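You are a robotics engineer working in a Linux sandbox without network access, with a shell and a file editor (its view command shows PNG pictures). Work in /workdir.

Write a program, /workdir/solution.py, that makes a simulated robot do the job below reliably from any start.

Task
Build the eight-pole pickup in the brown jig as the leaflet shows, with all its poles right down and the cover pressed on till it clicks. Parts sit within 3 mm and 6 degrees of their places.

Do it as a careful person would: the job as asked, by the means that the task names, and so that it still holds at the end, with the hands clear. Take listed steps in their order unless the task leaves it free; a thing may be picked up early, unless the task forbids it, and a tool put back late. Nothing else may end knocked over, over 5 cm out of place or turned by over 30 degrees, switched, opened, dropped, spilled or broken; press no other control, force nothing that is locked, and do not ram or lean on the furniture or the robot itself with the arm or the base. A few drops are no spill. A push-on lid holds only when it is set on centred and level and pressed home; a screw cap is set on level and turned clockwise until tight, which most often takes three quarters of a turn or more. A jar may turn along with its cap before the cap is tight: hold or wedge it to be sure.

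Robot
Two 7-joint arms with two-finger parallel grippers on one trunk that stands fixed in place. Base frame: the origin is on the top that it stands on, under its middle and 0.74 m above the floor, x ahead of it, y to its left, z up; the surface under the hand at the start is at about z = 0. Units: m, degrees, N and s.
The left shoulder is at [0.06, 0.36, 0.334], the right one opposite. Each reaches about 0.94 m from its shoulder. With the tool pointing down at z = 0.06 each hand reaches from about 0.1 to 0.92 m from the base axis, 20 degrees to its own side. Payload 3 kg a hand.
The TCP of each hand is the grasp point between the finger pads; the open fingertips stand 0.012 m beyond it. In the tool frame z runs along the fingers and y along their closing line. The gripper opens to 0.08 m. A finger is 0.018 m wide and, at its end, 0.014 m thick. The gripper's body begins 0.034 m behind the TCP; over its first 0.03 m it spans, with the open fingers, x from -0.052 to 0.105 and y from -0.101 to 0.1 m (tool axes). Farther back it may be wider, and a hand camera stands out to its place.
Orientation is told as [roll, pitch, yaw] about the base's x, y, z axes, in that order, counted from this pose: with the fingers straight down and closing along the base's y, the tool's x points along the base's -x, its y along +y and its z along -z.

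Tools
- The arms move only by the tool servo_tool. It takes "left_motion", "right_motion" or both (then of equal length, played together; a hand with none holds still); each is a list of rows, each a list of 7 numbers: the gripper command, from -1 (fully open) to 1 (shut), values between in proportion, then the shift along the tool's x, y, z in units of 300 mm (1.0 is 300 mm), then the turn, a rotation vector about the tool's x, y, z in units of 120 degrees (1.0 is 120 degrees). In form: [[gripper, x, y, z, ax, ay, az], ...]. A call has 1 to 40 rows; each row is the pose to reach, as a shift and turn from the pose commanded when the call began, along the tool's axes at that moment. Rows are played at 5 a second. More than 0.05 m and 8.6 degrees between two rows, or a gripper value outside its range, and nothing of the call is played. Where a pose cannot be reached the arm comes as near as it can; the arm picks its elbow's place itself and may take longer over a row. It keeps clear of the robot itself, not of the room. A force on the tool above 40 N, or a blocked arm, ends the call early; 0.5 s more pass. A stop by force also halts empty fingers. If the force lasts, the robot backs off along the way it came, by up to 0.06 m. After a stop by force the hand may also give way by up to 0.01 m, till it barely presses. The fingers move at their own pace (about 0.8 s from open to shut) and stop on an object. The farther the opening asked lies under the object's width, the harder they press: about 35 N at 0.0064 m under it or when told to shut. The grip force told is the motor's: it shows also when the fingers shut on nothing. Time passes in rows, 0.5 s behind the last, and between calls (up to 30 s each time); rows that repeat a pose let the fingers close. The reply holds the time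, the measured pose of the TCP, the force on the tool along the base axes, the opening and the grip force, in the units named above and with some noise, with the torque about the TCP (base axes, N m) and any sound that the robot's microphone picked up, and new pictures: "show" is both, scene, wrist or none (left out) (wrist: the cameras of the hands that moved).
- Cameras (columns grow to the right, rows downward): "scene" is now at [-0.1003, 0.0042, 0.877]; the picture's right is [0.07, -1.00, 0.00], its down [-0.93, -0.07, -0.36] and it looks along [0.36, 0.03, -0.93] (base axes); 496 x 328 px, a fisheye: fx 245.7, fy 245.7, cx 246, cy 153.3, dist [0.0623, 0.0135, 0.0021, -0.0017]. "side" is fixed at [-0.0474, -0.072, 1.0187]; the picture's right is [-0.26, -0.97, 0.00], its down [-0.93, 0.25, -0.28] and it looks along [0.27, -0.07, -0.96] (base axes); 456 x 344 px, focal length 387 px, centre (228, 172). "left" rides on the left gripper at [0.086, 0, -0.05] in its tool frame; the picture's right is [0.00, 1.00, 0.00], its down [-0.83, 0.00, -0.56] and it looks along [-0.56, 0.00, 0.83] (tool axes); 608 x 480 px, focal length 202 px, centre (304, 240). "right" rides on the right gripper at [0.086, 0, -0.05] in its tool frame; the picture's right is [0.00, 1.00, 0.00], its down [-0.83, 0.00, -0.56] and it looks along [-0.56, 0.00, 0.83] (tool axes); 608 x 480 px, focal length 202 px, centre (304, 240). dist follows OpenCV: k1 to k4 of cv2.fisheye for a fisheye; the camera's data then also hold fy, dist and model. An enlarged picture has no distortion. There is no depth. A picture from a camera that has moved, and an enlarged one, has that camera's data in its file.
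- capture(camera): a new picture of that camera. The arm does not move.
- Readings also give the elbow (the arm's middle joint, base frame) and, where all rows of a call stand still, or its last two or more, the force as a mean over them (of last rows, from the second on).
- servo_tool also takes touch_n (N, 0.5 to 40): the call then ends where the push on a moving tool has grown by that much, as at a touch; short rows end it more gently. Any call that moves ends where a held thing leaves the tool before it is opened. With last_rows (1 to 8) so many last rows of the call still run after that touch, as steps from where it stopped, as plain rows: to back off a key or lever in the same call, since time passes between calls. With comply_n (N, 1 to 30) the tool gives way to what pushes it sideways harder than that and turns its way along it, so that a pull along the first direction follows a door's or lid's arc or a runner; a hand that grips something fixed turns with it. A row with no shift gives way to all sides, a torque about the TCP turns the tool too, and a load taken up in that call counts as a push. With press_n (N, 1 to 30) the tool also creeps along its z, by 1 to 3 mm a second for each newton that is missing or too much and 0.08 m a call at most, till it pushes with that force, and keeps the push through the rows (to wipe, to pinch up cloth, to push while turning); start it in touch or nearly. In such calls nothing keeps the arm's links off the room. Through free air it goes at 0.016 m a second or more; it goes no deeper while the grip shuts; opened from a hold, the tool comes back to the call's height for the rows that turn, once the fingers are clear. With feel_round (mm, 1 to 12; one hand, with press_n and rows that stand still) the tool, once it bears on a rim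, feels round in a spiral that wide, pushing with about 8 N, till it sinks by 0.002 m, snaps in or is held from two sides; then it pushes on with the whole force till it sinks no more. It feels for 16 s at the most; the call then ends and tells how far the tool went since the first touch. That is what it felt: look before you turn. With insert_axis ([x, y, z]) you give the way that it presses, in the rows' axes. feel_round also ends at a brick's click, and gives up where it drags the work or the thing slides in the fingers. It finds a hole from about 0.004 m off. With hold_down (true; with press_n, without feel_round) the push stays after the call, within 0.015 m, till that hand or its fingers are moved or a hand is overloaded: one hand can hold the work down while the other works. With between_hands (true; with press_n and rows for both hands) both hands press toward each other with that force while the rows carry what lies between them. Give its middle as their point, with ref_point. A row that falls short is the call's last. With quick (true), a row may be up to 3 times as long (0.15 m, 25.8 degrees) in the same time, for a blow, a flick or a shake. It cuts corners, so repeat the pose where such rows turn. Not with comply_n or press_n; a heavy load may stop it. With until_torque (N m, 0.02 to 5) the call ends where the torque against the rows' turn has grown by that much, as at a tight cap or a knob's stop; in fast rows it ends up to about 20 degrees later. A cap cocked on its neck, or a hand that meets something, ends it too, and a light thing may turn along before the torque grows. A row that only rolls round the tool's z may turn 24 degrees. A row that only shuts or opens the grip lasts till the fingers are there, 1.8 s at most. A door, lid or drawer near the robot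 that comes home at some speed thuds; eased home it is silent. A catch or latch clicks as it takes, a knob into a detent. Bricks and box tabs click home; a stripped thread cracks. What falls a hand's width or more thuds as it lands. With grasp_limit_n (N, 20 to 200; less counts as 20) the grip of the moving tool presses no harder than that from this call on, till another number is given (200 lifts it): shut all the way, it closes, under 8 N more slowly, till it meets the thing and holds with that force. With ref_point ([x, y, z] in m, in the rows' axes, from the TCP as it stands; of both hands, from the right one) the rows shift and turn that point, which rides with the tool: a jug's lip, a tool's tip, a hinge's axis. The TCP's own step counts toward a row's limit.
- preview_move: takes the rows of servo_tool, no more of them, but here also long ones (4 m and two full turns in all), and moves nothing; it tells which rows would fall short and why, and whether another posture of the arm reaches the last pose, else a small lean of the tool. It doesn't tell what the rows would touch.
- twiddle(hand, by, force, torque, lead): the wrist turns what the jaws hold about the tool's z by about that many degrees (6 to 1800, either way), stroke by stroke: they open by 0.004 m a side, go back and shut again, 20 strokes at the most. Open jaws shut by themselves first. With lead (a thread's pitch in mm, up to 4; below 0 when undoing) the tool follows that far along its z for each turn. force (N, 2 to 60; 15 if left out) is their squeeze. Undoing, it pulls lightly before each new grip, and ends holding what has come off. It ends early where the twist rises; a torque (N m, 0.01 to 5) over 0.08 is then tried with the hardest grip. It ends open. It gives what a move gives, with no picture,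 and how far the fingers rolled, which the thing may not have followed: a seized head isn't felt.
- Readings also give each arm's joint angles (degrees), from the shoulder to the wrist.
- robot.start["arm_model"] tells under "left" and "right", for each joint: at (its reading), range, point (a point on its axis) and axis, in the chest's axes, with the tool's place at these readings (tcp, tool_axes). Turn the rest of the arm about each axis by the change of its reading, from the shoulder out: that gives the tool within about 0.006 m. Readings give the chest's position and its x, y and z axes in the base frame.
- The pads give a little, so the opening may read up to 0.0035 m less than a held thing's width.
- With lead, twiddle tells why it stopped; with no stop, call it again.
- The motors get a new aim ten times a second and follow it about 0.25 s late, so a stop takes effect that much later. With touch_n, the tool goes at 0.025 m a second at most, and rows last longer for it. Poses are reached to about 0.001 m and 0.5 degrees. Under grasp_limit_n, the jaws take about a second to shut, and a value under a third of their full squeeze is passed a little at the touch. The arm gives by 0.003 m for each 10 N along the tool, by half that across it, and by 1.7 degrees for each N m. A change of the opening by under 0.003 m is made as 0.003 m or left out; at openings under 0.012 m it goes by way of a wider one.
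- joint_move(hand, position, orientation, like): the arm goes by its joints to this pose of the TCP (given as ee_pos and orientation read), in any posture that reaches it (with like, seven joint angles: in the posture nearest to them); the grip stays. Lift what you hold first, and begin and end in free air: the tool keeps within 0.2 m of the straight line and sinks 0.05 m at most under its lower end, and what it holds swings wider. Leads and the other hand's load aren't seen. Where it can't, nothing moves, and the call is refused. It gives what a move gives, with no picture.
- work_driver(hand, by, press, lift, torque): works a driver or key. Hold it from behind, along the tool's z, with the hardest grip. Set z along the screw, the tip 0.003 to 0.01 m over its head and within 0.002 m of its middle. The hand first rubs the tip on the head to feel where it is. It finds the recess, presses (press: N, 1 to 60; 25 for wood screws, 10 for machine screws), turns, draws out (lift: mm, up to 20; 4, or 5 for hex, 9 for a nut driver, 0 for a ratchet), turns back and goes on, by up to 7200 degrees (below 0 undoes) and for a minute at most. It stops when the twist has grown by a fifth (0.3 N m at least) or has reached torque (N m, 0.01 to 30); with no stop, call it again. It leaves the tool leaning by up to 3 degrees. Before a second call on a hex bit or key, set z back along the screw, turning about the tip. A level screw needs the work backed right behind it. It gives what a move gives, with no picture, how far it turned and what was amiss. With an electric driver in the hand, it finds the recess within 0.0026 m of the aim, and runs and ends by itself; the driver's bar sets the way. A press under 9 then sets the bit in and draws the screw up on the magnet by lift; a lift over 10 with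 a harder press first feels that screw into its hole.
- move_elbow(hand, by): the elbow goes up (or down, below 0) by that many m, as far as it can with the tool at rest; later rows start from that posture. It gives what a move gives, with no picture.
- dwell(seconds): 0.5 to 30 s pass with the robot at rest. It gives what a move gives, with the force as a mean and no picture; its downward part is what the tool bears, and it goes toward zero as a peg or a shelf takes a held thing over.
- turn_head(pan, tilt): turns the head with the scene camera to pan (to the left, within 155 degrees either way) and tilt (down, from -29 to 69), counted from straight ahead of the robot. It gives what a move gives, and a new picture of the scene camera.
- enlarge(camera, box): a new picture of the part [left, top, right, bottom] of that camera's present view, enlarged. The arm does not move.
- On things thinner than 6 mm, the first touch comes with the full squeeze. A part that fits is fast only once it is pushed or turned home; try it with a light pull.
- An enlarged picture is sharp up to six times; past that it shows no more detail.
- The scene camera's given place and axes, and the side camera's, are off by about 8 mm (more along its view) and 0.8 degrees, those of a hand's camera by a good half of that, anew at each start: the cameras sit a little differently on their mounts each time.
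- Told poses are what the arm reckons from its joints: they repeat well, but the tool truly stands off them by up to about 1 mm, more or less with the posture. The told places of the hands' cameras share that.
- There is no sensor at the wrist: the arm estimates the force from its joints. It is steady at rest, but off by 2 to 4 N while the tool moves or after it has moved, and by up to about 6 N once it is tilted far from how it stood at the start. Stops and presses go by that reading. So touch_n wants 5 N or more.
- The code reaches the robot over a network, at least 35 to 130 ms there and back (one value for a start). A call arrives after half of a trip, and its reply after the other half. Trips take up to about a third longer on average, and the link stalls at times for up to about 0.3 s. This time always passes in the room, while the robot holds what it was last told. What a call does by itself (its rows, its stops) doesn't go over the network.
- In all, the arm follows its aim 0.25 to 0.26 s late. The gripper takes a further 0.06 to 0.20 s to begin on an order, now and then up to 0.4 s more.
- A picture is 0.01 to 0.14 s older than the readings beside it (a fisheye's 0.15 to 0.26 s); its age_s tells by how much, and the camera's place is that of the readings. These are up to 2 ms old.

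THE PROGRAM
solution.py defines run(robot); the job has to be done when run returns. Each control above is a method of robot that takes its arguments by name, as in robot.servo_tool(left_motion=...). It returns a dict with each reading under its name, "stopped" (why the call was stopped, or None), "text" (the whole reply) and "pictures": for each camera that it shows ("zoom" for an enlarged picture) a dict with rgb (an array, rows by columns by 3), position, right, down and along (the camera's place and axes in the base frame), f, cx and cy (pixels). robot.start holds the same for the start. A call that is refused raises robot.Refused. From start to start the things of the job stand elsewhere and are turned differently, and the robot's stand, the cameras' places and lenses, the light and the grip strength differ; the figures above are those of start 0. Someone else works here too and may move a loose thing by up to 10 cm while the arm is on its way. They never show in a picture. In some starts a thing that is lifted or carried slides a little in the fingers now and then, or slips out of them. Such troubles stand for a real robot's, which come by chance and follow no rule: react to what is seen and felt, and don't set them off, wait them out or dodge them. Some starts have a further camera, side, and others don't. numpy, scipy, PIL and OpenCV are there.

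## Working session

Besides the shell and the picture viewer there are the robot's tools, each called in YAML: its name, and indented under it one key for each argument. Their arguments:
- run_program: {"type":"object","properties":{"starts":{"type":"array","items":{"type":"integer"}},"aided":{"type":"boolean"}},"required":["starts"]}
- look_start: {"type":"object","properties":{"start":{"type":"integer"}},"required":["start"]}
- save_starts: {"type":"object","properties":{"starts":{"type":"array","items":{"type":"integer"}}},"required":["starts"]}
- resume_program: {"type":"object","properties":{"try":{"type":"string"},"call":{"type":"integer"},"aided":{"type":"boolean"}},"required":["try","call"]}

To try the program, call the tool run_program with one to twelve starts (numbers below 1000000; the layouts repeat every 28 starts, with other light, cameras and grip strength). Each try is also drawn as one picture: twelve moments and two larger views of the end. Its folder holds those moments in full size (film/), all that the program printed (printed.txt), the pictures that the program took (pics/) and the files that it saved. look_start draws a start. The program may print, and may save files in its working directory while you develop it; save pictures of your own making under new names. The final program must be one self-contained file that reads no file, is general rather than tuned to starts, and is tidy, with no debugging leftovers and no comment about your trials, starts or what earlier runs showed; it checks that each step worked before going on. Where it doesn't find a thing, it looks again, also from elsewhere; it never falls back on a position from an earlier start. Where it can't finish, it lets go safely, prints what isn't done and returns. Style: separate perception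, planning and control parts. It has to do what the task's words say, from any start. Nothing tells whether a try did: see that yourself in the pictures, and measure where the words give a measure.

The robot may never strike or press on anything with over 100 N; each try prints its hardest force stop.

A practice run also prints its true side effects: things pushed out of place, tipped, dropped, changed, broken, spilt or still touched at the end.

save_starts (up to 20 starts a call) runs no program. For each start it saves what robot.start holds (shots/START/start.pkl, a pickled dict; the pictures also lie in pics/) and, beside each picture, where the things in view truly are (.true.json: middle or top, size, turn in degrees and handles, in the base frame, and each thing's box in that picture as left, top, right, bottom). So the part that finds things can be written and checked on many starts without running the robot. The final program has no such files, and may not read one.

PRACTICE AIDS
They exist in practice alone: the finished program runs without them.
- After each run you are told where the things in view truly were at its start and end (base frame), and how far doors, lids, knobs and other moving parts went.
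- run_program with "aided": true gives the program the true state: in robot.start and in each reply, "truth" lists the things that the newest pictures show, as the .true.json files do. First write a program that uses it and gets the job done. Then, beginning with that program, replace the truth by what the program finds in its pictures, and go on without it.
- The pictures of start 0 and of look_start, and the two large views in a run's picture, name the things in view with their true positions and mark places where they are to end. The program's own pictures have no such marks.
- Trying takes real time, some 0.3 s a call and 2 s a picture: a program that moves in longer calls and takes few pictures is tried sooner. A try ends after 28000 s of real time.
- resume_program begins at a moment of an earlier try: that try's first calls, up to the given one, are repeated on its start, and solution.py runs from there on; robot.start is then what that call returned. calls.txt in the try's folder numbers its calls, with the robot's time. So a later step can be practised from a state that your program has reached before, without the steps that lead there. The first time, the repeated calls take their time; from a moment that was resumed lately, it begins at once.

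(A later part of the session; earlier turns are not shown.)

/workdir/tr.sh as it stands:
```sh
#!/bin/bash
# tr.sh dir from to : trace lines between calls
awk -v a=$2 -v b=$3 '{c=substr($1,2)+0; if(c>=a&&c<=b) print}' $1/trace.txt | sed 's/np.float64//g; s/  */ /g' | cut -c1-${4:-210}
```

run_program:
  starts: [22,25,14,21,23]

```text
start 22: the program ran to its end; ended at 868 s after 715 calls; force stops 0; side effects: none; picture: runs/022_start22/film.png
truly, at the start (base frame, m): brass baseplate middle [0.16, -0.07, 0.009], turned 153.0 degrees; flat ceramic magnet middle [0.151, -0.254, 0.003], turned -139.0 degrees; wound copper coil middle [0.227, -0.313, 0.006], turned 101.0 degrees; wound copper coil middle [0.444, -0.115, 0.006], turned -72.0 degrees; steel pole piece middle [0.324, -0.296, 0.012], turned 44.0 degrees; steel pole piece middle [0.382, -0.205, 0.005], turned -73.0 degrees; cream pickup cover middle [0.326, -0.089, 0.008], turned -13.0 degrees; pickup leaflet middle [0.595, -0.11, 0.133], turned -91.0 degrees; carton leaflet middle [0.504, -0.72, 0.133], turned -90.0 degrees; boxed tuner set middle [0.3, -0.575, 0.017], turned -90.0 degrees; boxed pickup middle [0.225, -0.46, 0.018], turned 0.0 degrees; boxed knob set middle [0.3, -0.7, 0.015], turned -90.0 degrees; brown shipping carton left top flap middle [0.2, -0.6, 0.008], turned to 0.0 degrees (shut 90.0, open 0.0); boxed bridge middle [0.3, -0.82, 0.014], turned -90.0 degrees
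truly, at the end (base frame, m): brass baseplate middle [0.324, -0.195, 0.023], turned -90.0 degrees; flat ceramic magnet middle [0.324, -0.195, 0.019], turned -90.0 degrees; wound copper coil middle [0.336, -0.195, 0.028], turned 90.0 degrees; wound copper coil middle [0.313, -0.195, 0.028], turned -90.0 degrees; cream pickup cover middle [0.324, -0.194, 0.03], turned -91.0 degrees; pickup leaflet middle [0.595, -0.11, 0.133], turned -91.0 degrees; brown shipping carton back top flap middle [0.204, -0.78, 0.011], turned to 0.0 degrees (shut 90.0, open 0.0); boxed bridge middle [0.3, -0.82, 0.014], turned -90.0 degrees; teal guitar body middle [0.346, 0.221, 0.035], turned -90.0 degrees; boxed knob set middle [0.3, -0.7, 0.015], turned -90.0 degrees; brown shipping carton back wall middle [0.115, -0.78, 0.011], turned to 178.0 degrees (shut 90.0, open 0.0)
truly, parts that move: brown shipping carton left top flap turns from 90 (shut) to 0 (open) degrees: 0 at the start, 0 to 0 on the way, 0 at the end; brown shipping carton back top flap turns from 90 (shut) to 0 (open) degrees: 0 at the start, 0 to 0 on the way, 0 at the end; brown shipping carton back wall turns from 90 (shut) to 0 (open) degrees: 178 at the start, 178 to 178 on the way, 178 at the end; brown shipping carton left wall turns from 90 (shut) to 0 (open) degrees: 2 at the start, 2 to 2 on the way, 2 at the end; brown shipping carton front top flap turns from 90 (shut) to 0 (open) degrees: 0 at the start, 0 to 0 on the way, 0 at the end; brown shipping carton left bottom flap turns from 90 (shut) to 0 (open) degrees: 0 at the start, 0 to 0 on the way, 0 at the end
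[66] Setback: the baseplate has slipped.
[157] Setback: the magnet is held so that it cannot be set in.
[409] Setback: the pole has not stayed where it was set down.
[568] Setback: the cover does not sit right.
[606] Setback: no cover is found where it can be taken.
[642] Setback: no cover is found where it can be taken.
[678] Setback: no cover is found where it can be taken.
[714] Setback: no cover is found where it can be taken.
[714] Not put in: cover
real 1537 calls 714

start 25: the program ran to its end; ended at 890 s after 683 calls; force stops 0; side effects: none; picture: runs/022_start25/film.png
truly, at the start (base frame, m): brass baseplate middle [0.158, -0.141, 0.009], turned -98.0 degrees; flat ceramic magnet middle [0.342, -0.365, 0.003], turned 145.0 degrees; wound copper coil middle [0.082, -0.164, 0.006], turned 73.0 degrees; wound copper coil middle [0.195, -0.059, 0.006], turned 5.0 degrees; steel pole piece middle [0.249, -0.183, 0.012], turned 115.0 degrees; steel pole piece middle [0.391, -0.162, 0.005], turned 101.0 degrees; steel pole piece middle [0.244, -0.211, 0.012], turned 81.0 degrees; steel pole piece middle [0.24, -0.285, 0.012], turned 109.0 degrees; steel pole piece middle [0.306, -0.412, 0.012], turned 73.0 degrees; steel pole piece middle [0.459, -0.096, 0.012], turned -127.0 degrees; cream pickup cover middle [0.37, -0.074, 0.008], turned 21.0 degrees; boxed tuner set middle [0.3, -0.575, 0.017], turned -90.0 degrees; carton leaflet middle [0.504, -0.72, 0.133], turned -90.0 degrees; pickup leaflet middle [0.593, -0.193, 0.133], turned -90.0 degrees; boxed pickup middle [0.225, -0.46, 0.018], turned 0.0 degrees; boxed knob set middle [0.3, -0.7, 0.015], turned -90.0 degrees
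truly, at the end (base frame, m): brass baseplate middle [0.324, -0.195, 0.023], turned -90.0 degrees; flat ceramic magnet middle [0.324, -0.195, 0.019], turned -90.0 degrees; wound copper coil middle [0.336, -0.195, 0.028], turned 91.0 degrees; wound copper coil middle [0.313, -0.195, 0.028], turned 91.0 degrees; steel pole piece middle [0.336, -0.223, 0.028], turned 105.0 degrees; cream pickup cover middle [0.324, -0.196, 0.03], turned 91.0 degrees; teal guitar body middle [0.346, 0.221, 0.035], turned -90.0 degrees; brown shipping carton back top flap middle [0.204, -0.78, 0.011], turned to 0.0 degrees (shut 90.0, open 0.0); boxed bridge middle [0.3, -0.82, 0.014], turned -90.0 degrees; boxed knob set middle [0.3, -0.7, 0.015], turned -90.0 degrees; brown shipping carton back wall middle [0.115, -0.78, 0.011], turned to 178.0 degrees (shut 90.0, open 0.0)
truly, parts that move: brown shipping carton left top flap turns from 90 (shut) to 0 (open) degrees: 0 at the start, 0 to 0 on the way, 0 at the end; brown shipping carton back top flap turns from 90 (shut) to 0 (open) degrees: 0 at the start, 0 to 0 on the way, 0 at the end; brown shipping carton back wall turns from 90 (shut) to 0 (open) degrees: 178 at the start, 178 to 178 on the way, 178 at the end; brown shipping carton front top flap turns from 90 (shut) to 0 (open) degrees: 0 at the start, 0 to 0 on the way, 0 at the end; brown shipping carton left wall turns from 90 (shut) to 0 (open) degrees: 2 at the start, 2 to 2 on the way, 2 at the end; brown shipping carton left bottom flap turns from 90 (shut) to 0 (open) degrees: 0 at the start, 0 to 0 on the way, 0 at the end
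[63] Setback: the left arm was stopped on its way.
[465] Setback: the cover does not sit right.
[503] Setback: no cover is found where it can be taken.
[539] Setback: no cover is found where it can be taken.
[575] Setback: no cover is found where it can be taken.
[611] Setback: no cover is found where it can be taken.
[647] Setback: no cover is found where it can be taken.
[683] Setback: no cover is found where it can be taken.
[683] Not put in: cover
real 1591 calls 683

start 14: the program ran to its end; ended at 824 s after 607 calls; force stops 1, the hardest at 40 N; side effects: none; picture: runs/022_start14/film.png
truly, at the start (base frame, m): brass baseplate middle [0.197, -0.298, 0.009], turned -82.0 degrees; flat ceramic magnet middle [0.254, -0.545, 0.003], turned 149.0 degrees; wound copper coil middle [0.33, -0.481, 0.006], turned -2.0 degrees; wound copper coil middle [0.425, -0.308, 0.006], turned 108.0 degrees; steel pole piece middle [0.276, -0.426, 0.012], turned -178.0 degrees; steel pole piece middle [0.344, -0.318, 0.012], turned 38.0 degrees; steel pole piece middle [0.257, -0.254, 0.012], turned -145.0 degrees; steel pole piece middle [0.133, -0.497, 0.012], turned -62.0 degrees; steel pole piece middle [0.21, -0.472, 0.012], turned -119.0 degrees; steel pole piece middle [0.24, -0.477, 0.012], turned 81.0 degrees; steel pole piece middle [0.34, -0.55, 0.012], turned -73.0 degrees; steel pole piece middle [0.278, -0.33, 0.012], turned 57.0 degrees; cream pickup cover middle [0.335, -0.265, 0.008], turned 0.0 degrees; brown shipping carton left bottom flap middle [0.03, -0.8, 0.008], turned to 0.0 degrees (shut 90.0, open 0.0); brown shipping carton left wall middle [0.115, -0.8, 0.008], turned to 2.0 degrees (shut 90.0, open 0.0); brown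 shipping carton front bottom flap middle [0.026, -0.83, 0.002], turned to 0.0 degrees (shut 90.0, open 0.0)
truly, at the end (base frame, m): brass baseplate middle [0.324, -0.396, 0.023], turned -90.0 degrees; flat ceramic magnet middle [0.324, -0.395, 0.019], turned 90.0 degrees; wound copper coil middle [0.336, -0.396, 0.028], turned -90.0 degrees; wound copper coil middle [0.312, -0.396, 0.028], turned 90.0 degrees; steel pole piece middle [0.337, -0.424, 0.028], turned -163.0 degrees; steel pole piece middle [0.336, -0.386, 0.028], turned 40.0 degrees; steel pole piece middle [0.337, -0.405, 0.028], turned -145.0 degrees; steel pole piece middle [0.312, -0.367, 0.028], turned -53.0 degrees; steel pole piece middle [0.312, -0.386, 0.028], turned -126.0 degrees; steel pole piece middle [0.312, -0.405, 0.028], turned 79.0 degrees; steel pole piece middle [0.312, -0.424, 0.028], turned -57.0 degrees; steel pole piece middle [0.336, -0.367, 0.028], turned 57.0 degrees; cream pickup cover middle [0.324, -0.396, 0.029], turned -89.0 degrees; teal guitar body middle [0.346, 0.021, 0.035], turned -90.0 degrees; boxed tuner set middle [0.3, -0.775, 0.017], turned -90.0 degrees; brown shipping carton left top flap middle [0.2, -0.8, 0.008], turned to 0.0 degrees (shut 90.0, open 0.0)
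truly, parts that move: brown shipping carton left bottom flap turns from 90 (shut) to 0 (open) degrees: 0 at the start, 0 to 0 on the way, 0 at the end; brown shipping carton left wall turns from 90 (shut) to 0 (open) degrees: 2 at the start, 2 to 2 on the way, 2 at the end; brown shipping carton front bottom flap turns from 90 (shut) to 0 (open) degrees: 0 at the start, 0 to 0 on the way, 0 at the end; brown shipping carton left top flap turns from 90 (shut) to 0 (open) degrees: 0 at the start, 0 to 0 on the way, 0 at the end; brown shipping carton front top flap turns from 90 (shut) to 0 (open) degrees: 0 at the start, 0 to 0 on the way, 0 at the end
[79] Setback: the baseplate has slipped.
[189] Setback: the right arm finds no way to [ 231. -366.   18.].
[491] Setback: the pole does not show in the fingers.
[598] The pickup is built.
real 1371 calls 607

start 21: the program ran to its end; ended at 389 s after 301 calls; force stops 0; side effects: none; picture: runs/022_start21/film.png
truly, at the start (base frame, m): brass baseplate middle [0.138, -0.127, 0.009], turned -91.0 degrees; flat ceramic magnet middle [0.339, -0.431, 0.003], turned -58.0 degrees; wound copper coil middle [0.219, -0.38, 0.006], turned -121.0 degrees; wound copper coil middle [0.438, -0.207, 0.006], turned -99.0 degrees; steel pole piece middle [0.188, -0.263, 0.012], turned -172.0 degrees; steel pole piece middle [0.406, -0.51, 0.012], turned 34.0 degrees; steel pole piece middle [0.28, -0.428, 0.012], turned 92.0 degrees; steel pole piece middle [0.347, -0.376, 0.012], turned 108.0 degrees; steel pole piece middle [0.187, -0.496, 0.012], turned 78.0 degrees; steel pole piece middle [0.277, -0.459, 0.012], turned 127.0 degrees; steel pole piece middle [0.27, -0.497, 0.012], turned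 180.0 degrees; cream pickup cover middle [0.236, -0.189, 0.008], turned 4.0 degrees; boxed pickup middle [0.225, -0.56, 0.018], turned 0.0 degrees; pickup leaflet middle [0.579, -0.25, 0.133], turned -90.0 degrees; teal guitar body middle [0.346, 0.121, 0.035], turned -90.0 degrees; boxed tuner set middle [0.3, -0.675, 0.017], turned -90.0 degrees
truly, at the end (base frame, m): brass baseplate middle [0.05, -0.128, 0.009], turned -91.0 degrees; flat ceramic magnet middle [0.339, -0.431, 0.003], turned -58.0 degrees; wound copper coil middle [0.219, -0.38, 0.006], turned -121.0 degrees; wound copper coil middle [0.438, -0.207, 0.006], turned -99.0 degrees; steel pole piece middle [0.188, -0.263, 0.012], turned -172.0 degrees; steel pole piece middle [0.406, -0.51, 0.012], turned 34.0 degrees; steel pole piece middle [0.28, -0.428, 0.012], turned 92.0 degrees; steel pole piece middle [0.347, -0.376, 0.012], turned 108.0 degrees; steel pole piece middle [0.187, -0.496, 0.012], turned 78.0 degrees; steel pole piece middle [0.277, -0.459, 0.012], turned 127.0 degrees; steel pole piece middle [0.27, -0.497, 0.012], turned 180.0 degrees; steel pole piece middle [0.117, -0.25, 0.012], turned -174.0 degrees; cream pickup cover middle [0.236, -0.189, 0.008], turned 4.0 degrees; teal guitar body middle [0.346, 0.121, 0.035], turned -90.0 degrees; boxed knob set middle [0.3, -0.8, 0.015], turned -90.0 degrees; brown shipping carton left top flap middle [0.2, -0.7, 0.008], turned to 0.0 degrees (shut 90.0, open 0.0)
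truly, parts that move: brown shipping carton left top flap turns from 90 (shut) to 0 (open) degrees: 0 at the start, 0 to 0 on the way, 0 at the end; brown shipping carton back top flap turns from 90 (shut) to 0 (open) degrees: 0 at the start, 0 to 0 on the way, 0 at the end
[47] Setback: the baseplate is not where it was.
[85] Setback: no baseplate is found where it can be taken.
[121] Setback: no baseplate is found where it can be taken.
[157] Setback: no baseplate is found where it can be taken.
[193] Setback: no baseplate is found where it can be taken.
[229] Setback: no baseplate is found where it can be taken.
[265] Setback: no baseplate is found where it can be taken.
[301] Setback: no baseplate is found where it can be taken.
[301] Not put in: baseplate, magnet, coil, coil, pole, pole, pole, pole, pole, pole, pole, pole, cover
real 844 calls 301

start 23: the program ran to its end; ended at 444 s after 393 calls; force stops 0; side effects: none; picture: runs/022_start23/film.png
truly, at the start (base frame, m): brass baseplate middle [0.221, -0.052, 0.009], turned 35.0 degrees; flat ceramic magnet middle [0.303, -0.343, 0.003], turned 146.0 degrees; wound copper coil middle [0.195, -0.212, 0.006], turned -7.0 degrees; wound copper coil middle [0.423, -0.078, 0.006], turned 71.0 degrees; steel pole piece middle [0.194, -0.127, 0.012], turned -67.0 degrees; steel pole piece middle [0.253, -0.156, 0.012], turned -86.0 degrees; steel pole piece middle [0.371, -0.171, 0.012], turned 104.0 degrees; steel pole piece middle [0.339, -0.016, 0.012], turned -112.0 degrees; steel pole piece middle [0.357, -0.323, 0.012], turned -166.0 degrees; steel pole piece middle [0.277, -0.253, 0.012], turned 64.0 degrees; cream pickup cover middle [0.335, -0.065, 0.008], turned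 0.0 degrees; pickup leaflet middle [0.593, -0.122, 0.133], turned -91.0 degrees; boxed tuner set middle [0.3, -0.575, 0.017], turned -90.0 degrees; boxed pickup middle [0.225, -0.46, 0.018], turned 0.0 degrees; carton leaflet middle [0.504, -0.72, 0.133], turned -90.0 degrees; teal guitar body middle [0.346, 0.221, 0.035], turned -90.0 degrees
truly, at the end (base frame, m): brass baseplate middle [0.325, -0.196, 0.023], turned 90.0 degrees; flat ceramic magnet middle [0.325, -0.196, 0.019], turned 90.0 degrees; wound copper coil middle [0.313, -0.195, 0.028], turned -90.0 degrees; wound copper coil middle [0.337, -0.195, 0.028], turned 90.0 degrees; steel pole piece middle [0.337, -0.167, 0.028], turned -53.0 degrees; steel pole piece middle [0.312, -0.185, 0.028], turned -85.0 degrees; steel pole piece middle [0.337, -0.224, 0.028], turned 45.0 degrees; steel pole piece middle [0.337, -0.204, 0.028], turned 61.0 degrees; steel pole piece middle [0.312, -0.167, 0.028], turned 104.0 degrees; steel pole piece middle [0.337, -0.186, 0.028], turned -126.0 degrees; steel pole piece middle [0.312, -0.223, 0.028], turned -167.0 degrees; steel pole piece middle [0.313, -0.205, 0.028], turned 62.0 degrees; cream pickup cover middle [0.325, -0.196, 0.029], turned -90.0 degrees; pickup leaflet middle [0.593, -0.122, 0.133], turned -91.0 degrees; brown shipping carton back top flap middle [0.204, -0.78, 0.011], turned to 0.0 degrees (shut 90.0, open 0.0); boxed bridge middle [0.3, -0.82, 0.014], turned -90.0 degrees
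truly, parts that move: brown shipping carton left top flap turns from 90 (shut) to 0 (open) degrees: 0 at the start, 0 to 0 on the way, 0 at the end; brown shipping carton back top flap turns from 90 (shut) to 0 (open) degrees: 0 at the start, 0 to 0 on the way, 0 at the end; brown shipping carton left wall turns from 90 (shut) to 0 (open) degrees: 2 at the start, 2 to 2 on the way, 2 at the end
[60] Setback: the baseplate has slipped.
[391] The pickup is built.
real 718 calls 393
```

```bash
cd /workdir; grep -n -E "MOVE|!!|SITS|ENTER|HEARD" runs/022_start22/trace.txt | sed 's/np.float64//g' | cut -c1-190 | head -90
```

```text
18:[46] MOVE baseplate ('left', 'baseplate', 'seat', 0.6, '[165. -74.  15. -27.  10.   0.]', (57.6), '[ 325. -201.   29.  -90.   10.    0.]')
37:[66] !! Setback: the baseplate has slipped.
48:[104] MOVE baseplate ('left', 'baseplate', 'seat', 0.8, '[159. -71.  13. 152.  -0.   0.]', (57.6), '[ 325. -195.   28.  -90.   -0.    0.]')
70:[125] ENTER baseplate True lift 0.0 off [-0.01 -0.41  0.  ]
75:[129] SITS baseplate True rel [-0.52  0.05  0.  ]
76:[129] MOVE magnet ('left', 'magnet', 'seat', 3.2, '[ 168. -239.   17. -139.  -10.    0.]', (22.8), '[ 325. -173.   36.  -90.  -10.    0.]')
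104:[157] !! Setback: the magnet is held so that it cannot be set in.
105:[157] MOVE magnet ('left', 'magnet', 'seat', 0.5, '[201. -96.  15.  -0.   0.  -0.]', (22.8), '[ 326. -196.   35.  -90.    0.   -1.]')
123:[173] ENTER magnet True lift 3.0 off [ 0.3  -0.16  2.81]
129:[177] SITS magnet True rel [ 0.06 -0.17 -0.  ]
130:[177] MOVE coil ('left', 'coil', 'drag', 2.5, '[ 444. -116.   24.   -2.   -0.    0.]', 36.0, '[ 437. -103.   24.   23.   -0.    0.]')
139:[185] MOVE coil ('left', 'coil', 'seat', 2.1, '[431. -97.  21. 127.  20.   0.]', (33.5), '[ 314. -186.   50.   90.   20.    0.]')
169:[213] ENTER coil True lift 0.0 off [ 0.01 -0.56  0.03]
175:[217] SITS coil True rel [ 0.31 -0.16  0.01]
176:[217] MOVE coil ('left', 'coil', 'drag', 0.2, '[ 227. -314.   24. -169.   -0.    0.]', 36.0, '[ 241. -314.   24.  166.   -0.    0.]')
190:[231] MOVE coil ('left', 'coil', 'seat', 3.0, '[ 245. -294.   20. -101.  -10.    0.]', (33.5), '[ 337. -176.   50.  -90.  -10.    1.]')
208:[249] ENTER coil True lift 5.5 off [ 0.55 -0.13  4.95]
213:[253] SITS coil True rel [-1.22  0.43  0.01]
214:[253] MOVE pole ('left', 'pole', 'seat', 0.1, '[ 268. -195.   27.  -90.   -0.    0.]', (20.5), '[ 314. -224.   56.  -90.   -1.   -1.]')
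231:[268] ENTER pole True lift 3.5 off [-0.07 -0.29  3.45]
237:[272] SITS pole True rel [ 0.41  0.15 -0.  ]
238:[272] MOVE pole ('left', 'pole', 'seat', 0.2, '[ 324. -296.   27. -105.   -0.    0.]', (20.5), '[ 314. -204.   56. -105.    0.   -0.]')
255:[287] ENTER pole True lift 3.5 off [ 0.25 -0.44  3.49]
261:[291] SITS pole True rel [ 0.61 -0.65 -0.03]
262:[291] MOVE pole ('left', 'pole', 'seat', 0.2, '[ 292. -293.   27. -120.    0.   -0.]', (20.5), '[ 314. -185.   56. -120.    1.    2.]')
282:[309] ENTER pole True lift 3.5 off [-0.55 -0.11  3.73]
288:[313] SITS pole True rel [ 0.52  0.08 -0.01]
289:[313] MOVE pole ('left', 'pole', 'seat', 0.1, '[ 213. -197.   27. -135.   -0.    0.]', (20.5), '[ 315. -166.   57. -120.    1.    0.]')
305:[327] ENTER pole True lift 3.5 off [ 0.03 -0.03  3.65]
311:[331] SITS pole True rel [ 0.75  0.03 -0.03]
312:[331] MOVE pole ('left', 'pole', 'seat', 0.1, '[ 214. -159.   27. -135.   -0.    0.]', (20.5), '[ 339. -167.   56. -120.   -0.    0.]')
329:[346] ENTER pole True lift 10.5 off [-0.27  0.33 10.92]
335:[350] SITS pole True rel [-0.54  0.91 -0.03]
336:[350] MOVE pole ('left', 'pole', 'seat', 0.2, '[ 253.  -53.   27. -135.   -0.    0.]', (20.5), '[ 338. -185.   56. -135.    1.    2.]')
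354:[366] ENTER pole True lift 6.5 off [-0.28 -0.2   6.36]
360:[370] SITS pole True rel [-0.04  0.72 -0.02]
361:[370] MOVE pole ('left', 'pole', 'seat', 0.2, '[ 285. -324.   27. -150.   -0.    0.]', (20.5), '[ 338. -204.   56. -150.    2.    1.]')
378:[385] ENTER pole True lift 9.5 off [ 0.02 -0.05  9.32]
384:[389] SITS pole True rel [-0.47  0.29 -0.  ]
385:[389] MOVE pole ('left', 'pole', 'relay', 4.1, '[ 382. -205.   13.  177.    0.   -0.]', (27.4514447698027), '[ 240. -195.   13.  162.   -0.    0.]')
406:[409] !! Setback: the pole has not stayed where it was set down.
423:[453] MOVE pole ('left', 'pole', 'relay', 4.3, '[ 231. -195.   16.  161.   43.    0.]', (20.5), '[ 243. -240.   25.  120.  -34.   -0.]')
425:[454] MOVE pole ('left', 'pole', 'relay', 6.8, '[ 235. -196.   16.  -19.  -26.   -0.]', (20.500000000000004), '[ 234. -191.   20.  150.   51.    0.]')
427:[457] MOVE pole ('left', 'pole', 'relay', 7.9, '[ 235. -196.   16.  -19.  -26.   -0.]', (20.500000000000004), '[ 215. -190.   20.  135.   51.   -0.]')
430:[461] MOVE pole ('left', 'pole', 'relay', 8.0, '[ 235. -196.   16.  -19.  -26.   -0.]', (20.500000000000004), '[ 235. -230.   20.  135.   51.   -0.]')
432:[464] MOVE pole ('left', 'pole', 'relay', 8.0, '[ 235. -196.   16.  -19.  -26.   -0.]', (20.500000000000004), '[ 235. -190.   20.  135.   51.   -0.]')
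452:[485] MOVE pole ('left', 'pole', 'seat', 0.3, '[ 240. -195.   27.  -90.    0.   -0.]', (20.5), '[ 340. -222.   56.  -90.    0.    0.]')
474:[505] ENTER pole True lift 9.0 off [ 0.26 -0.73  8.61]
480:[509] SITS pole True rel [ 0.66  0.05 -0.01]
481:[509] MOVE cover ('left', 'cover', 'seat', 5.6, '[296. -81.  16. -13.  -0.   0.]', (55.9), '[ 326. -164.   37.  -90.   -1.    1.]')
499:[526] ENTER cover False lift 0.0 off [1.57 2.46 3.47]
507:[533] ENTER cover True lift 0.0 off [0.52 2.79 1.37]
543:[568] !! Setback: the cover does not sit right.
554:[606] MOVE cover None
555:[606] !! Setback: no cover is found where it can be taken.
565:[642] MOVE cover None
566:[642] !! Setback: no cover is found where it can be taken.
576:[678] MOVE cover None
577:[678] !! Setback: no cover is found where it can be taken.
587:[714] MOVE cover None
588:[714] !! Setback: no cover is found where it can be taken.
589:[714] !! Not put in: cover
```

View /workdir/runs/022_start22/film.png

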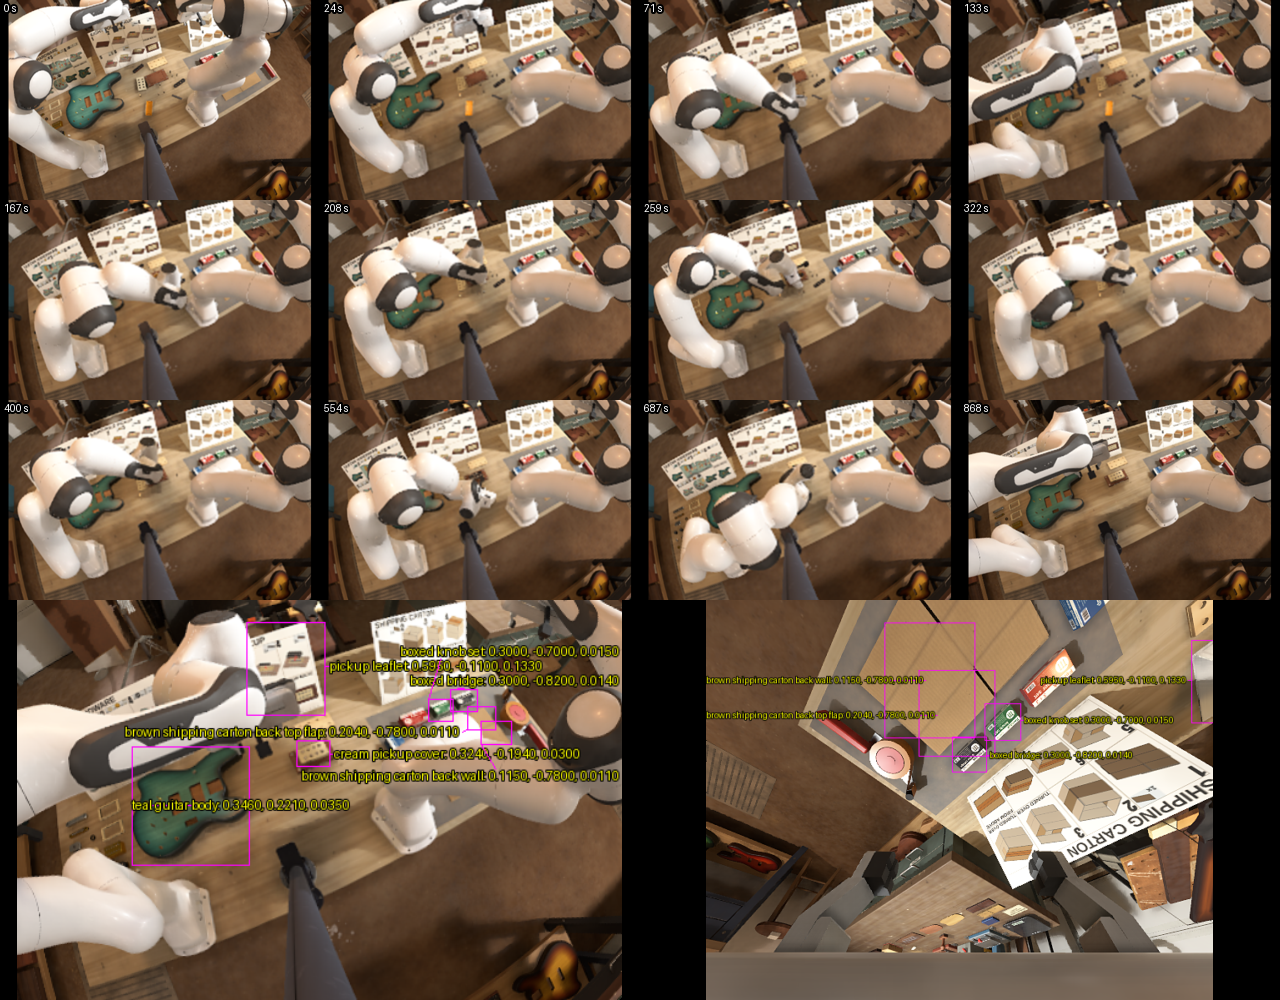

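```bash
cd /workdir && ./tr.sh runs/022_start22 509 570 200 | grep -v "   . jump"; echo; grep -n "MOVE cover" runs/022_start25/trace.txt | head -1 | cut -c1-200;  ./tr.sh runs/022_start25 410 440 200
```

```text
[509] sighting coil sup 0.58 n 90 moved [ 0.59 -0.48 -1.09 -0.45 -0.05 0.19] f 1212
[509] seated_fit pole sup 0.86 n 46 moved [ 0.66 0.05 -0. 0. 0. 0. ] f 1212
[509] SITS pole True rel [ 0.66 0.05 -0.01]
[509] MOVE cover ('left', 'cover', 'seat', 5.6, '[296. -81. 16. -13. -0. 0.]', (55.9), '[ 326. -164. 37. -90. -1. 1.]')
[511] l follow t=588 [295.5 -81.8 62.1 -13.2 -0. 0.1] err [-0.32 -0.34 -0.17] F [-1.5 -0.2 1.5] w 55.4 
[511] arrived q [ 76. 23. -12. 136. 12. 22. 40.] planned [ 64. 29. -1. 135. 2. 16. 47.] clear [128.]
[512] sighting cover sup 0.65 n 296 moved [-0.26 -0.56 -0.58 -0. 0.01 0.12] f 802
[513] sighting jig sup 0.57 n 303 moved [ 0.16 0.09 0.13 0. -0. 0.2 ] f 494
[514] l follow t=590 [294.5 -81.9 31.6 -13.3 0. 0.1] err [-0.29 -0.04 0.09] F [-1.2 1.3 2.7] w 55.4 
[515] l follow t=592 [294.8 -82.1 15.8 -13.3 0. 0.1] err [ 0.01 -0.24 -0.21] F [-2.1 -1. 0.8] w 55.4 {'touch_n': 8.0} 
[516] l follow t=594 [294.8 -82.2 15.8 -12.9 0. 0.1] err [ 0. -0.31 -0.18] F [-1.4 -1. 0.5] w 50.8 
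[517] fit cover sup 0.71 n 274 moved [ 0.17 0.05 -0.34 -0.06 0.21 -0.05] f 712
[518] l follow t=596 [294.6 -81.8 66.8 -12.9 0. 0.1] err [-0.19 0.09 0.03] F [-1.2 -0.8 -1.3] w 50.8 
[520] l follow t=599 [ 325.6 -164.2 66.8 -89.5 -1.2 0.7] err [-0.04 -0.3 -0.1 ] F [-2.2 0.8 -0.1] w 50.8 
[520] arrived q [ 62. 31. 2. 120. -2. 28. -25.] planned [ 61. 35. 2. 118. -2. 26. -25.] clear [131.]
[521] sighting jig sup 0.47 n 298 moved [-0.45 0.42 -0.36 0. 0. -0.22] f 587
[522] fit cover sup 0.66 n 274 moved [-0.43 -0.05 0.18 -0.08 0.1 0.02] f 541
[523] l follow t=601 [ 325.8 -164.1 58.7 -89.9 -1. 0.5] err [0.17 0.06 0.07] F [-2.6 0.8 1. ] w 50.8 
[524] l follow t=602 [ 325.6 -163.7 50.3 -89.9 -1. 0.5] err [-0.03 0.46 17.67] F [-1.8 0.6 2.1] w 50.8 {'touch_n': 6.0} NO stopped in row 4 (left hand): the force on the tool changed by as much as was
[525] l follow t=603 [ 325.5 -163.8 50.3 -89.9 -1. 0.4] err [-0.13 0.36 17.67] F [-2.3 1.6 1.8] w 50.8 {'touch_n': 6.0} NO stopped in row 2 (left hand): the force on the tool changed by as much as was
[526] l follow t=611 [ 327.2 -161.7 40.1 -90.7 -5.3 0.2] err [ 1.7 2.1 -10.2] F [-1.1 0.1 -0.4] w 50.8 {'press_n': 10.0, 'feel_round': 3} NO stopped in row 9 (left hand): it sank and bears again, or i
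[526] ENTER cover False lift 0.0 off [1.57 2.46 3.47]
[527] l follow t=612 [ 326.9 -161.6 68.5 -90.7 -5.4 0.2] err [-0.2 0.1 0.65] F [-1.3 0.7 -1.5] w 50.8 
[528] sighting jig sup 0.38 n 298 moved [ 0.08 -0.05 0.18 0. 0. 0.17] f 613
[529] fit cover sup 0.64 n 274 moved [-0.36 -0.08 0.21 -0.09 0.05 -0.01] f 538
[530] l follow t=614 [ 325.7 -164.5 58.6 -89.9 -1. 0.6] err [ 0.12 -0.11 -0.03] F [-2.5 0.7 1.1] w 50.8 
[531] l follow t=615 [ 325.6 -165.3 50.2 -89.9 -1. 0.6] err [ 0.02 -0.91 17.57] F [-3. -0.2 0.5] w 50.8 {'touch_n': 6.0} NO stopped in row 4 (left hand): the force on the tool changed by as much as wa
[532] l follow t=616 [ 325.6 -165.3 50.1 -89.9 -1. 0.6] err [ 0.02 -0.91 17.47] F [-1.3 -0.3 1.1] w 50.8 {'touch_n': 6.0} NO stopped in row 2 (left hand): the force on the tool changed by as much as w
[533] l follow t=624 [ 326.1 -161.6 38. -89.2 -2.1 0.1] err [ 0.5 3.7 -12.1] F [-2.4 2.2 3.2] w 50.8 {'press_n': 10.0, 'feel_round': 3} NO stopped in row 9 (left hand): it sank and bears again, or is 
[533] ENTER cover True lift 0.0 off [0.52 2.79 1.37]
[534] l follow t=627 [ 326.4 -162.3 36.5 -89.4 -2.2 0.1] err [ 0.3 -0.7 -1.5] F [-5.2 7.5 19.6] w 50.8 {'press_n': 20.0} 
[535] l follow t=629 [ 326.3 -163. 36.3 -89.5 -2.4 0.2] err [-0.1 -0.7 -0.2] F [-5.3 7.8 25.6] w 50.8 {'press_n': 26.0} 
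[536] l follow t=631 [ 326.4 -163. 36.3 -89.6 -2.4 0.2] err [0.1 0. 0. ] F [-6. 9.7 28.1] w 50.8 {'press_n': 30.0} 
[537] l follow t=635 [ 326.4 -162.6 38.1 -89.6 -2.3 0.2] err [0. 0.4 1.8] F [-1.5 0.2 -0.1] w 58.7 
[538] l follow t=636 [ 326. -161.7 50.7 -89.6 -2.3 0.2] err [ -0.31 1.3 -12.02] F [-1.8 0. -1. ] w 58.7 NO 
[540] l follow t=640 [ 327.7 -195.6 71.9 1. -28.8 -1. ] err [-0.18 -0.17 -0.4 ] F [ 0.5 0.4 -0.2] w 66.7 
[540] arrived q [116. 48. -47. 119. 12. 19. 71.] planned [100. 41. -33. 118. -21. 19. 95.] clear [-18.]
[541] l follow t=642 [ 327.8 -195.6 72. 0.9 -28.8 -1. ] err [0.1 0. 0.1] F [0.6 0.4 0. ] w 39.7 
[542] l follow t=644 [ 327.6 -196.4 53.2 0.9 -28.8 -1. ] err [-0.28 -0.64 2.9 ] F [-2.1 -0.1 1.4] w 39.6 {'touch_n': 6.0} NO stopped in row 7 (left hand): the force on the tool changed by as much as w
[543] l follow t=648 [ 328.1 -196.8 52.7 0.9 -28.9 -0.8] err [ 0.5 -0.4 -0.5] F [0.4 1.7 6.2] w 39.7 {'press_n': 6.0} 
[544] l follow t=650 [ 328.1 -197.1 52.2 0.8 -28.9 -0.6] err [ 0. -0.3 -0.5] F [-0.6 3.9 20.8] w 40.0 {'press_n': 20.0} 
[545] l follow t=652 [ 328.1 -197.3 52.1 0.8 -28.9 -0.6] err [ 0. -0.2 -0.1] F [-0.9 5.6 25.9] w 40.0 {'press_n': 26.0} 
[546] l follow t=655 [ 328.1 -197.4 52.1 0.8 -28.9 -0.6] err [ 0. -0.1 0. ] F [-1.3 7.2 31.1] w 40.0 {'press_n': 30.0} 
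[547] l follow t=656 [ 327.5 -196.1 53. 0.9 -28.8 -0.9] err [ -0.6 1.17 -13.14] F [0.2 1.2 0.9] w 39.6 NO 
[548] l follow t=658 [ 327.5 -196.2 53.2 0.9 -28.8 -0.9] err [ 0. -0.1 0.2] F [-0.2 0.5 0.7] w 66.5 
[550] l follow t=659 [ 327.9 -194.7 72.3 0.9 -28.8 -1.1] err [0.02 0.73 0. ] F [-0.1 0.4 -0.1] w 66.6 
[550] arrived q [116. 47. -47. 119. 12. 19. 71.] planned [100. 41. -33. 118. -21. 19. 95.] clear [-17.]
[551] l follow t=661 [ 327.9 -194.7 72.3 0.9 -28.8 -1.1] err [ 0. -0. 0.] F [-0.1 0.3 -0.2] w 39.6 
[552] l follow t=663 [ 328. -197. 53. 0.9 -28.8 -1. ] err [ 0.12 -1.24 2.7 ] F [-1.5 0. 2.3] w 39.6 {'touch_n': 6.0} NO stopped in row 7 (left hand): the force on the tool changed by as much as was as
[553] l follow t=667 [ 329.1 -197.2 52.9 0.8 -28.8 -0.9] err [ 1.1 -0.2 -0.1] F [ 0.9 -1.3 6.9] w 39.6 {'press_n': 6.0} 
[554] l follow t=670 [ 329.1 -197.7 52.4 0.8 -28.8 -0.7] err [ 0. -0.5 -0.5] F [-0.6 0.9 21.5] w 40.0 {'press_n': 20.0} 
[555] l follow t=672 [ 329.1 -197.9 52.3 0.9 -28.8 -0.7] err [ 0. -0.2 -0.1] F [-0.9 2.4 26.5] w 40.0 {'press_n': 26.0} 
[556] l follow t=674 [ 329.2 -197.9 52.3 0.9 -28.8 -0.7] err [0.1 0. 0. ] F [-1.3 3.2 29.2] w 40.0 {'press_n': 30.0} 
[557] l follow t=675 [ 328.5 -196. 53. 0.9 -28.8 -1. ] err [ -0.7 1.75 -13.17] F [-1.2 -1.1 -0.6] w 39.6 NO 
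[558] l follow t=677 [ 328.3 -196.6 53.6 0.9 -28.8 -1. ] err [-0.2 -0.6 0.6] F [-0.8 0.1 -0.3] w 66.6 
[560] l follow t=678 [ 327.6 -195.4 73. 0.9 -28.7 -1. ] err [-0.28 0.03 0.7 ] F [-0.2 0.2 -0.8] w 66.6 
[560] arrived q [116. 47. -46. 119. 12. 19. 71.] planned [100. 41. -33. 118. -21. 19. 95.] clear [-17.]
[561] l follow t=680 [ 327.6 -195.4 73. 0.9 -28.7 -1. ] err [ 0. -0. -0.] F [-0.2 0.2 -0.8] w 39.6 
[562] l follow t=682 [ 327.6 -196.5 53.2 0.9 -28.7 -1. ] err [-0.28 -0.74 2.9 ] F [-1.2 0.6 1.1] w 39.6 {'touch_n': 6.0} NO stopped in row 7 (left hand): the force on the tool changed by as much as wa
[563] l follow t=686 [ 328.2 -197.2 52.9 0.8 -28.8 -1. ] err [ 0.6 -0.7 -0.3] F [ 0.2 -0.8 5. ] w 39.5 {'press_n': 6.0} 
[564] l follow t=689 [ 328. -197.5 52.3 0.8 -28.8 -0.7] err [-0.2 -0.3 -0.6] F [-0.9 1.8 19.3] w 39.8 {'press_n': 20.0} 
[565] l follow t=691 [ 328. -197.9 52.2 0.8 -28.8 -0.7] err [ 0. -0.4 -0.1] F [-1.4 3.8 26.4] w 39.8 {'press_n': 26.0} 
[566] l follow t=694 [ 328.2 -198.3 52.2 0.8 -28.8 -0.7] err [ 0.2 -0.4 0. ] F [-2.1 2.5 28.3] w 39.8 {'press_n': 30.0} 
[567] l follow t=695 [ 327.6 -195.8 53.2 0.9 -28.7 -1. ] err [ -0.6 2.35 -12.97] F [-0.2 0.5 0.1] w 39.6 NO 
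[568] l follow t=697 [ 327.6 -195.8 53.3 0.9 -28.7 -1. ] err [0. 0. 0.1] F [-0.3 0.3 0.4] w 66.6 
[568] !! Setback: the cover does not sit right.
[570] l follow t=699 [280. -99.4 330.2 -0.1 -0.3 0. ] err [0. 0.6 0.2] F [-1.9 -0.2 -1.3] w 66.6 

411:[411] MOVE cover ('left', 'cover', 'seat', 0.4, '[ 368.  -75.   16. -159.   -0.    0.]', np.float64(62.4), '[ 325. -196.   37.  -90.    0.   -0.]')
[410] sighting jig sup 0.67 n 382 moved [ 0.28 0.1 -0.61 -0. -0. -0. ] f 540
[411] sighting coil sup 0.63 n 88 moved [ 0.17 0.18 0.03 1.48 -0.71 0.6 ] f 1196
[411] seated_fit pole sup 0.64 n 46 moved [-0.74 -0.26 0. 0. -0. -0. ] f 1196
[411] SITS pole True rel [ 0.33 0.7 -0.03]
[411] MOVE cover ('left', 'cover', 'seat', 0.4, '[ 368. -75. 16. -159. -0. 0.]', (62.4), '[ 325. -196. 37. -90. 0. -0.]')
[413] l follow t=512 [ 368.6 -75. 60.8 -158.9 -0.3 0.2] err [ 0.32 -0.21 -0.44] F [0.5 0.5 0. ] w 61.9 
[413] arrived q [ 44. 26. 10. 130. -10. 25. -98.] planned [ 56. 32. -1. 128. 1. 20. -105.] clear [142.]
[414] sighting cover sup 0.70 n 295 moved [-1.86 0.31 -0.67 0. 0.01 0.01] f 691
[415] l follow t=514 [ 370.9 -74.4 31. -159. -0.3 0.1] err [ 0.26 -0.21 -0.51] F [0.7 1.8 1.3] w 61.9 
[416] l follow t=515 [ 371.5 -74.4 15.5 -159. -0.3 0.1] err [ 0.86 -0.21 -0.5 ] F [0.6 0.8 2. ] w 61.9 {'touch_n': 8.0} 
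[417] l follow t=518 [ 371.1 -74.4 15.5 -159. -0.3 0.1] err [ 0.38 -0.19 -0.45] F [0.9 1.2 1.5] w 50.8 
[418] fit cover sup 0.77 n 274 moved [ 0.76 0.02 -0.44 -0.1 0.47 0.01] f 580
[419] l follow t=520 [ 370.5 -74.1 65.3 -159. -0.3 0.2] err [-0.22 0.11 -0.35] F [ 2.1 1.1 -1.6] w 50.8 
[421] l follow t=523 [ 325.8 -196. 65.6 -90.4 0.2 -0.2] err [ 0.22 -0.3 -0.6 ] F [0.7 2.8 0.3] w 50.8 
[421] arrived q [ 66. 35. -2. 112. 2. 34. -27.] planned [ 63. 38. 1. 111. -1. 32. -25.] clear [110.]
[422] sighting jig sup 0.65 n 267 moved [ 0.2 0.41 -0.44 0. 0. -0.09] f 500
[423] fit cover sup 0.67 n 274 moved [-0.69 -0.14 0.37 -0.08 0.18 0.06] f 480
[424] l follow t=524 [ 325.3 -194.3 58.2 -90.4 0.2 -0.2] err [ 0.34 0.37 -0.27] F [-0.2 -0.4 0.3] w 50.8 
[425] l follow t=526 [ 325.5 -195.1 58.3 -90.4 0.2 -0.2] err [ 0.54 -0.43 -0.17] F [1.4 0.4 0.8] w 50.8 
[426] l follow t=527 [ 325.5 -195.1 58.3 -90.4 0.2 -0.2] err [ 0.54 -0.43 -0.17] F [ 1.2 -0.4 -0.2] w 50.8 
[427] l follow t=528 [ 325.2 -194.6 57.5 -90.4 0.2 -0.2] err [ 0.24 0.07 -0.97] F [1.2 1. 1.3] w 50.8 
[428] l follow t=530 [ 325.6 -195. 49. -90.4 0.3 -0.2] err [ 0.64 -0.33 16.53] F [-0.1 0.9 0.8] w 50.8 {'touch_n': 6.0} NO stopped in row 5 (left hand): the force on the tool changed by as much as was
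[429] l follow t=531 [ 325.5 -195. 48.8 -89.9 -0.1 0. ] err [ 0.54 -0.33 16.33] F [-0.8 1.1 2.1] w 50.8 {'touch_n': 6.0} NO stopped in row 3 (left hand): the force on the tool changed by as much as wa
[430] l follow t=534 [ 325.4 -194.9 37.4 -89.3 -1.4 -0.1] err [ -0.1 0.1 -11.4] F [-0.2 2. 2.4] w 50.8 {'press_n': 10.0, 'feel_round': 3} NO stopped in row 9 (left hand): it sank and bears again, or i
[430] ENTER cover True lift 0.0 off [ 0.44 -0.23 0.93]
[431] l follow t=537 [ 325.8 -195.4 37.1 -89.3 -1.4 0. ] err [ 0.4 -0.5 -0.3] F [-3.4 6.9 18.5] w 50.8 {'press_n': 20.0} 
[432] l follow t=539 [ 325.8 -195.4 37.1 -89.3 -1.4 -0.1] err [0. 0. 0.] F [-4.9 10.1 25.3] w 50.8 {'press_n': 26.0} 
[433] l follow t=542 [ 326.1 -195.5 37. -89.4 -1.5 -0.2] err [ 0.3 -0.1 -0.1] F [-5.8 12.3 29.7] w 50.8 {'press_n': 30.0} 
[434] l follow t=544 [ 325.9 -195.1 37.4 -89.4 -1.5 -0.1] err [-0.2 0.4 0.4] F [0.6 2.6 1.4] w 58.7 
[435] l follow t=546 [ 325.1 -194.5 48.5 -89.4 -1.5 -0.1] err [ -1.09 1. -13.06] F [ 0.9 2.4 -1.8] w 58.7 NO 
[437] l follow t=550 [ 327.3 -196.2 71.5 -0.2 -27.6 0.5] err [-0.1 -0.92 0.45] F [ 0.7 0.6 -1.3] w 66.8 
[437] arrived q [116. 48. -47. 118. 16. 22. 67.] planned [ 96. 40. -30. 117. -23. 21. 95.] clear [-20.]
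[438] l follow t=552 [ 327.3 -196.1 71.4 -0.3 -27.6 0.6] err [ 0. 0.1 -0.1] F [ 0.8 0.6 -1.3] w 39.8 
[439] l follow t=554 [ 327.9 -195. 52.3 -0.3 -27.6 0.5] err [0.5 0.13 2.52] F [-0.7 1.9 0.8] w 39.8 {'touch_n': 6.0} NO stopped in row 7 (left hand): the force on the tool changed by as much as was as
[440] l follow t=558 [ 328.8 -195.4 52.4 -0.1 -27.6 0.3] err [ 0.9 -0.4 0.1] F [-0.5 1.8 4.8] w 39.8 {'press_n': 6.0} 
```

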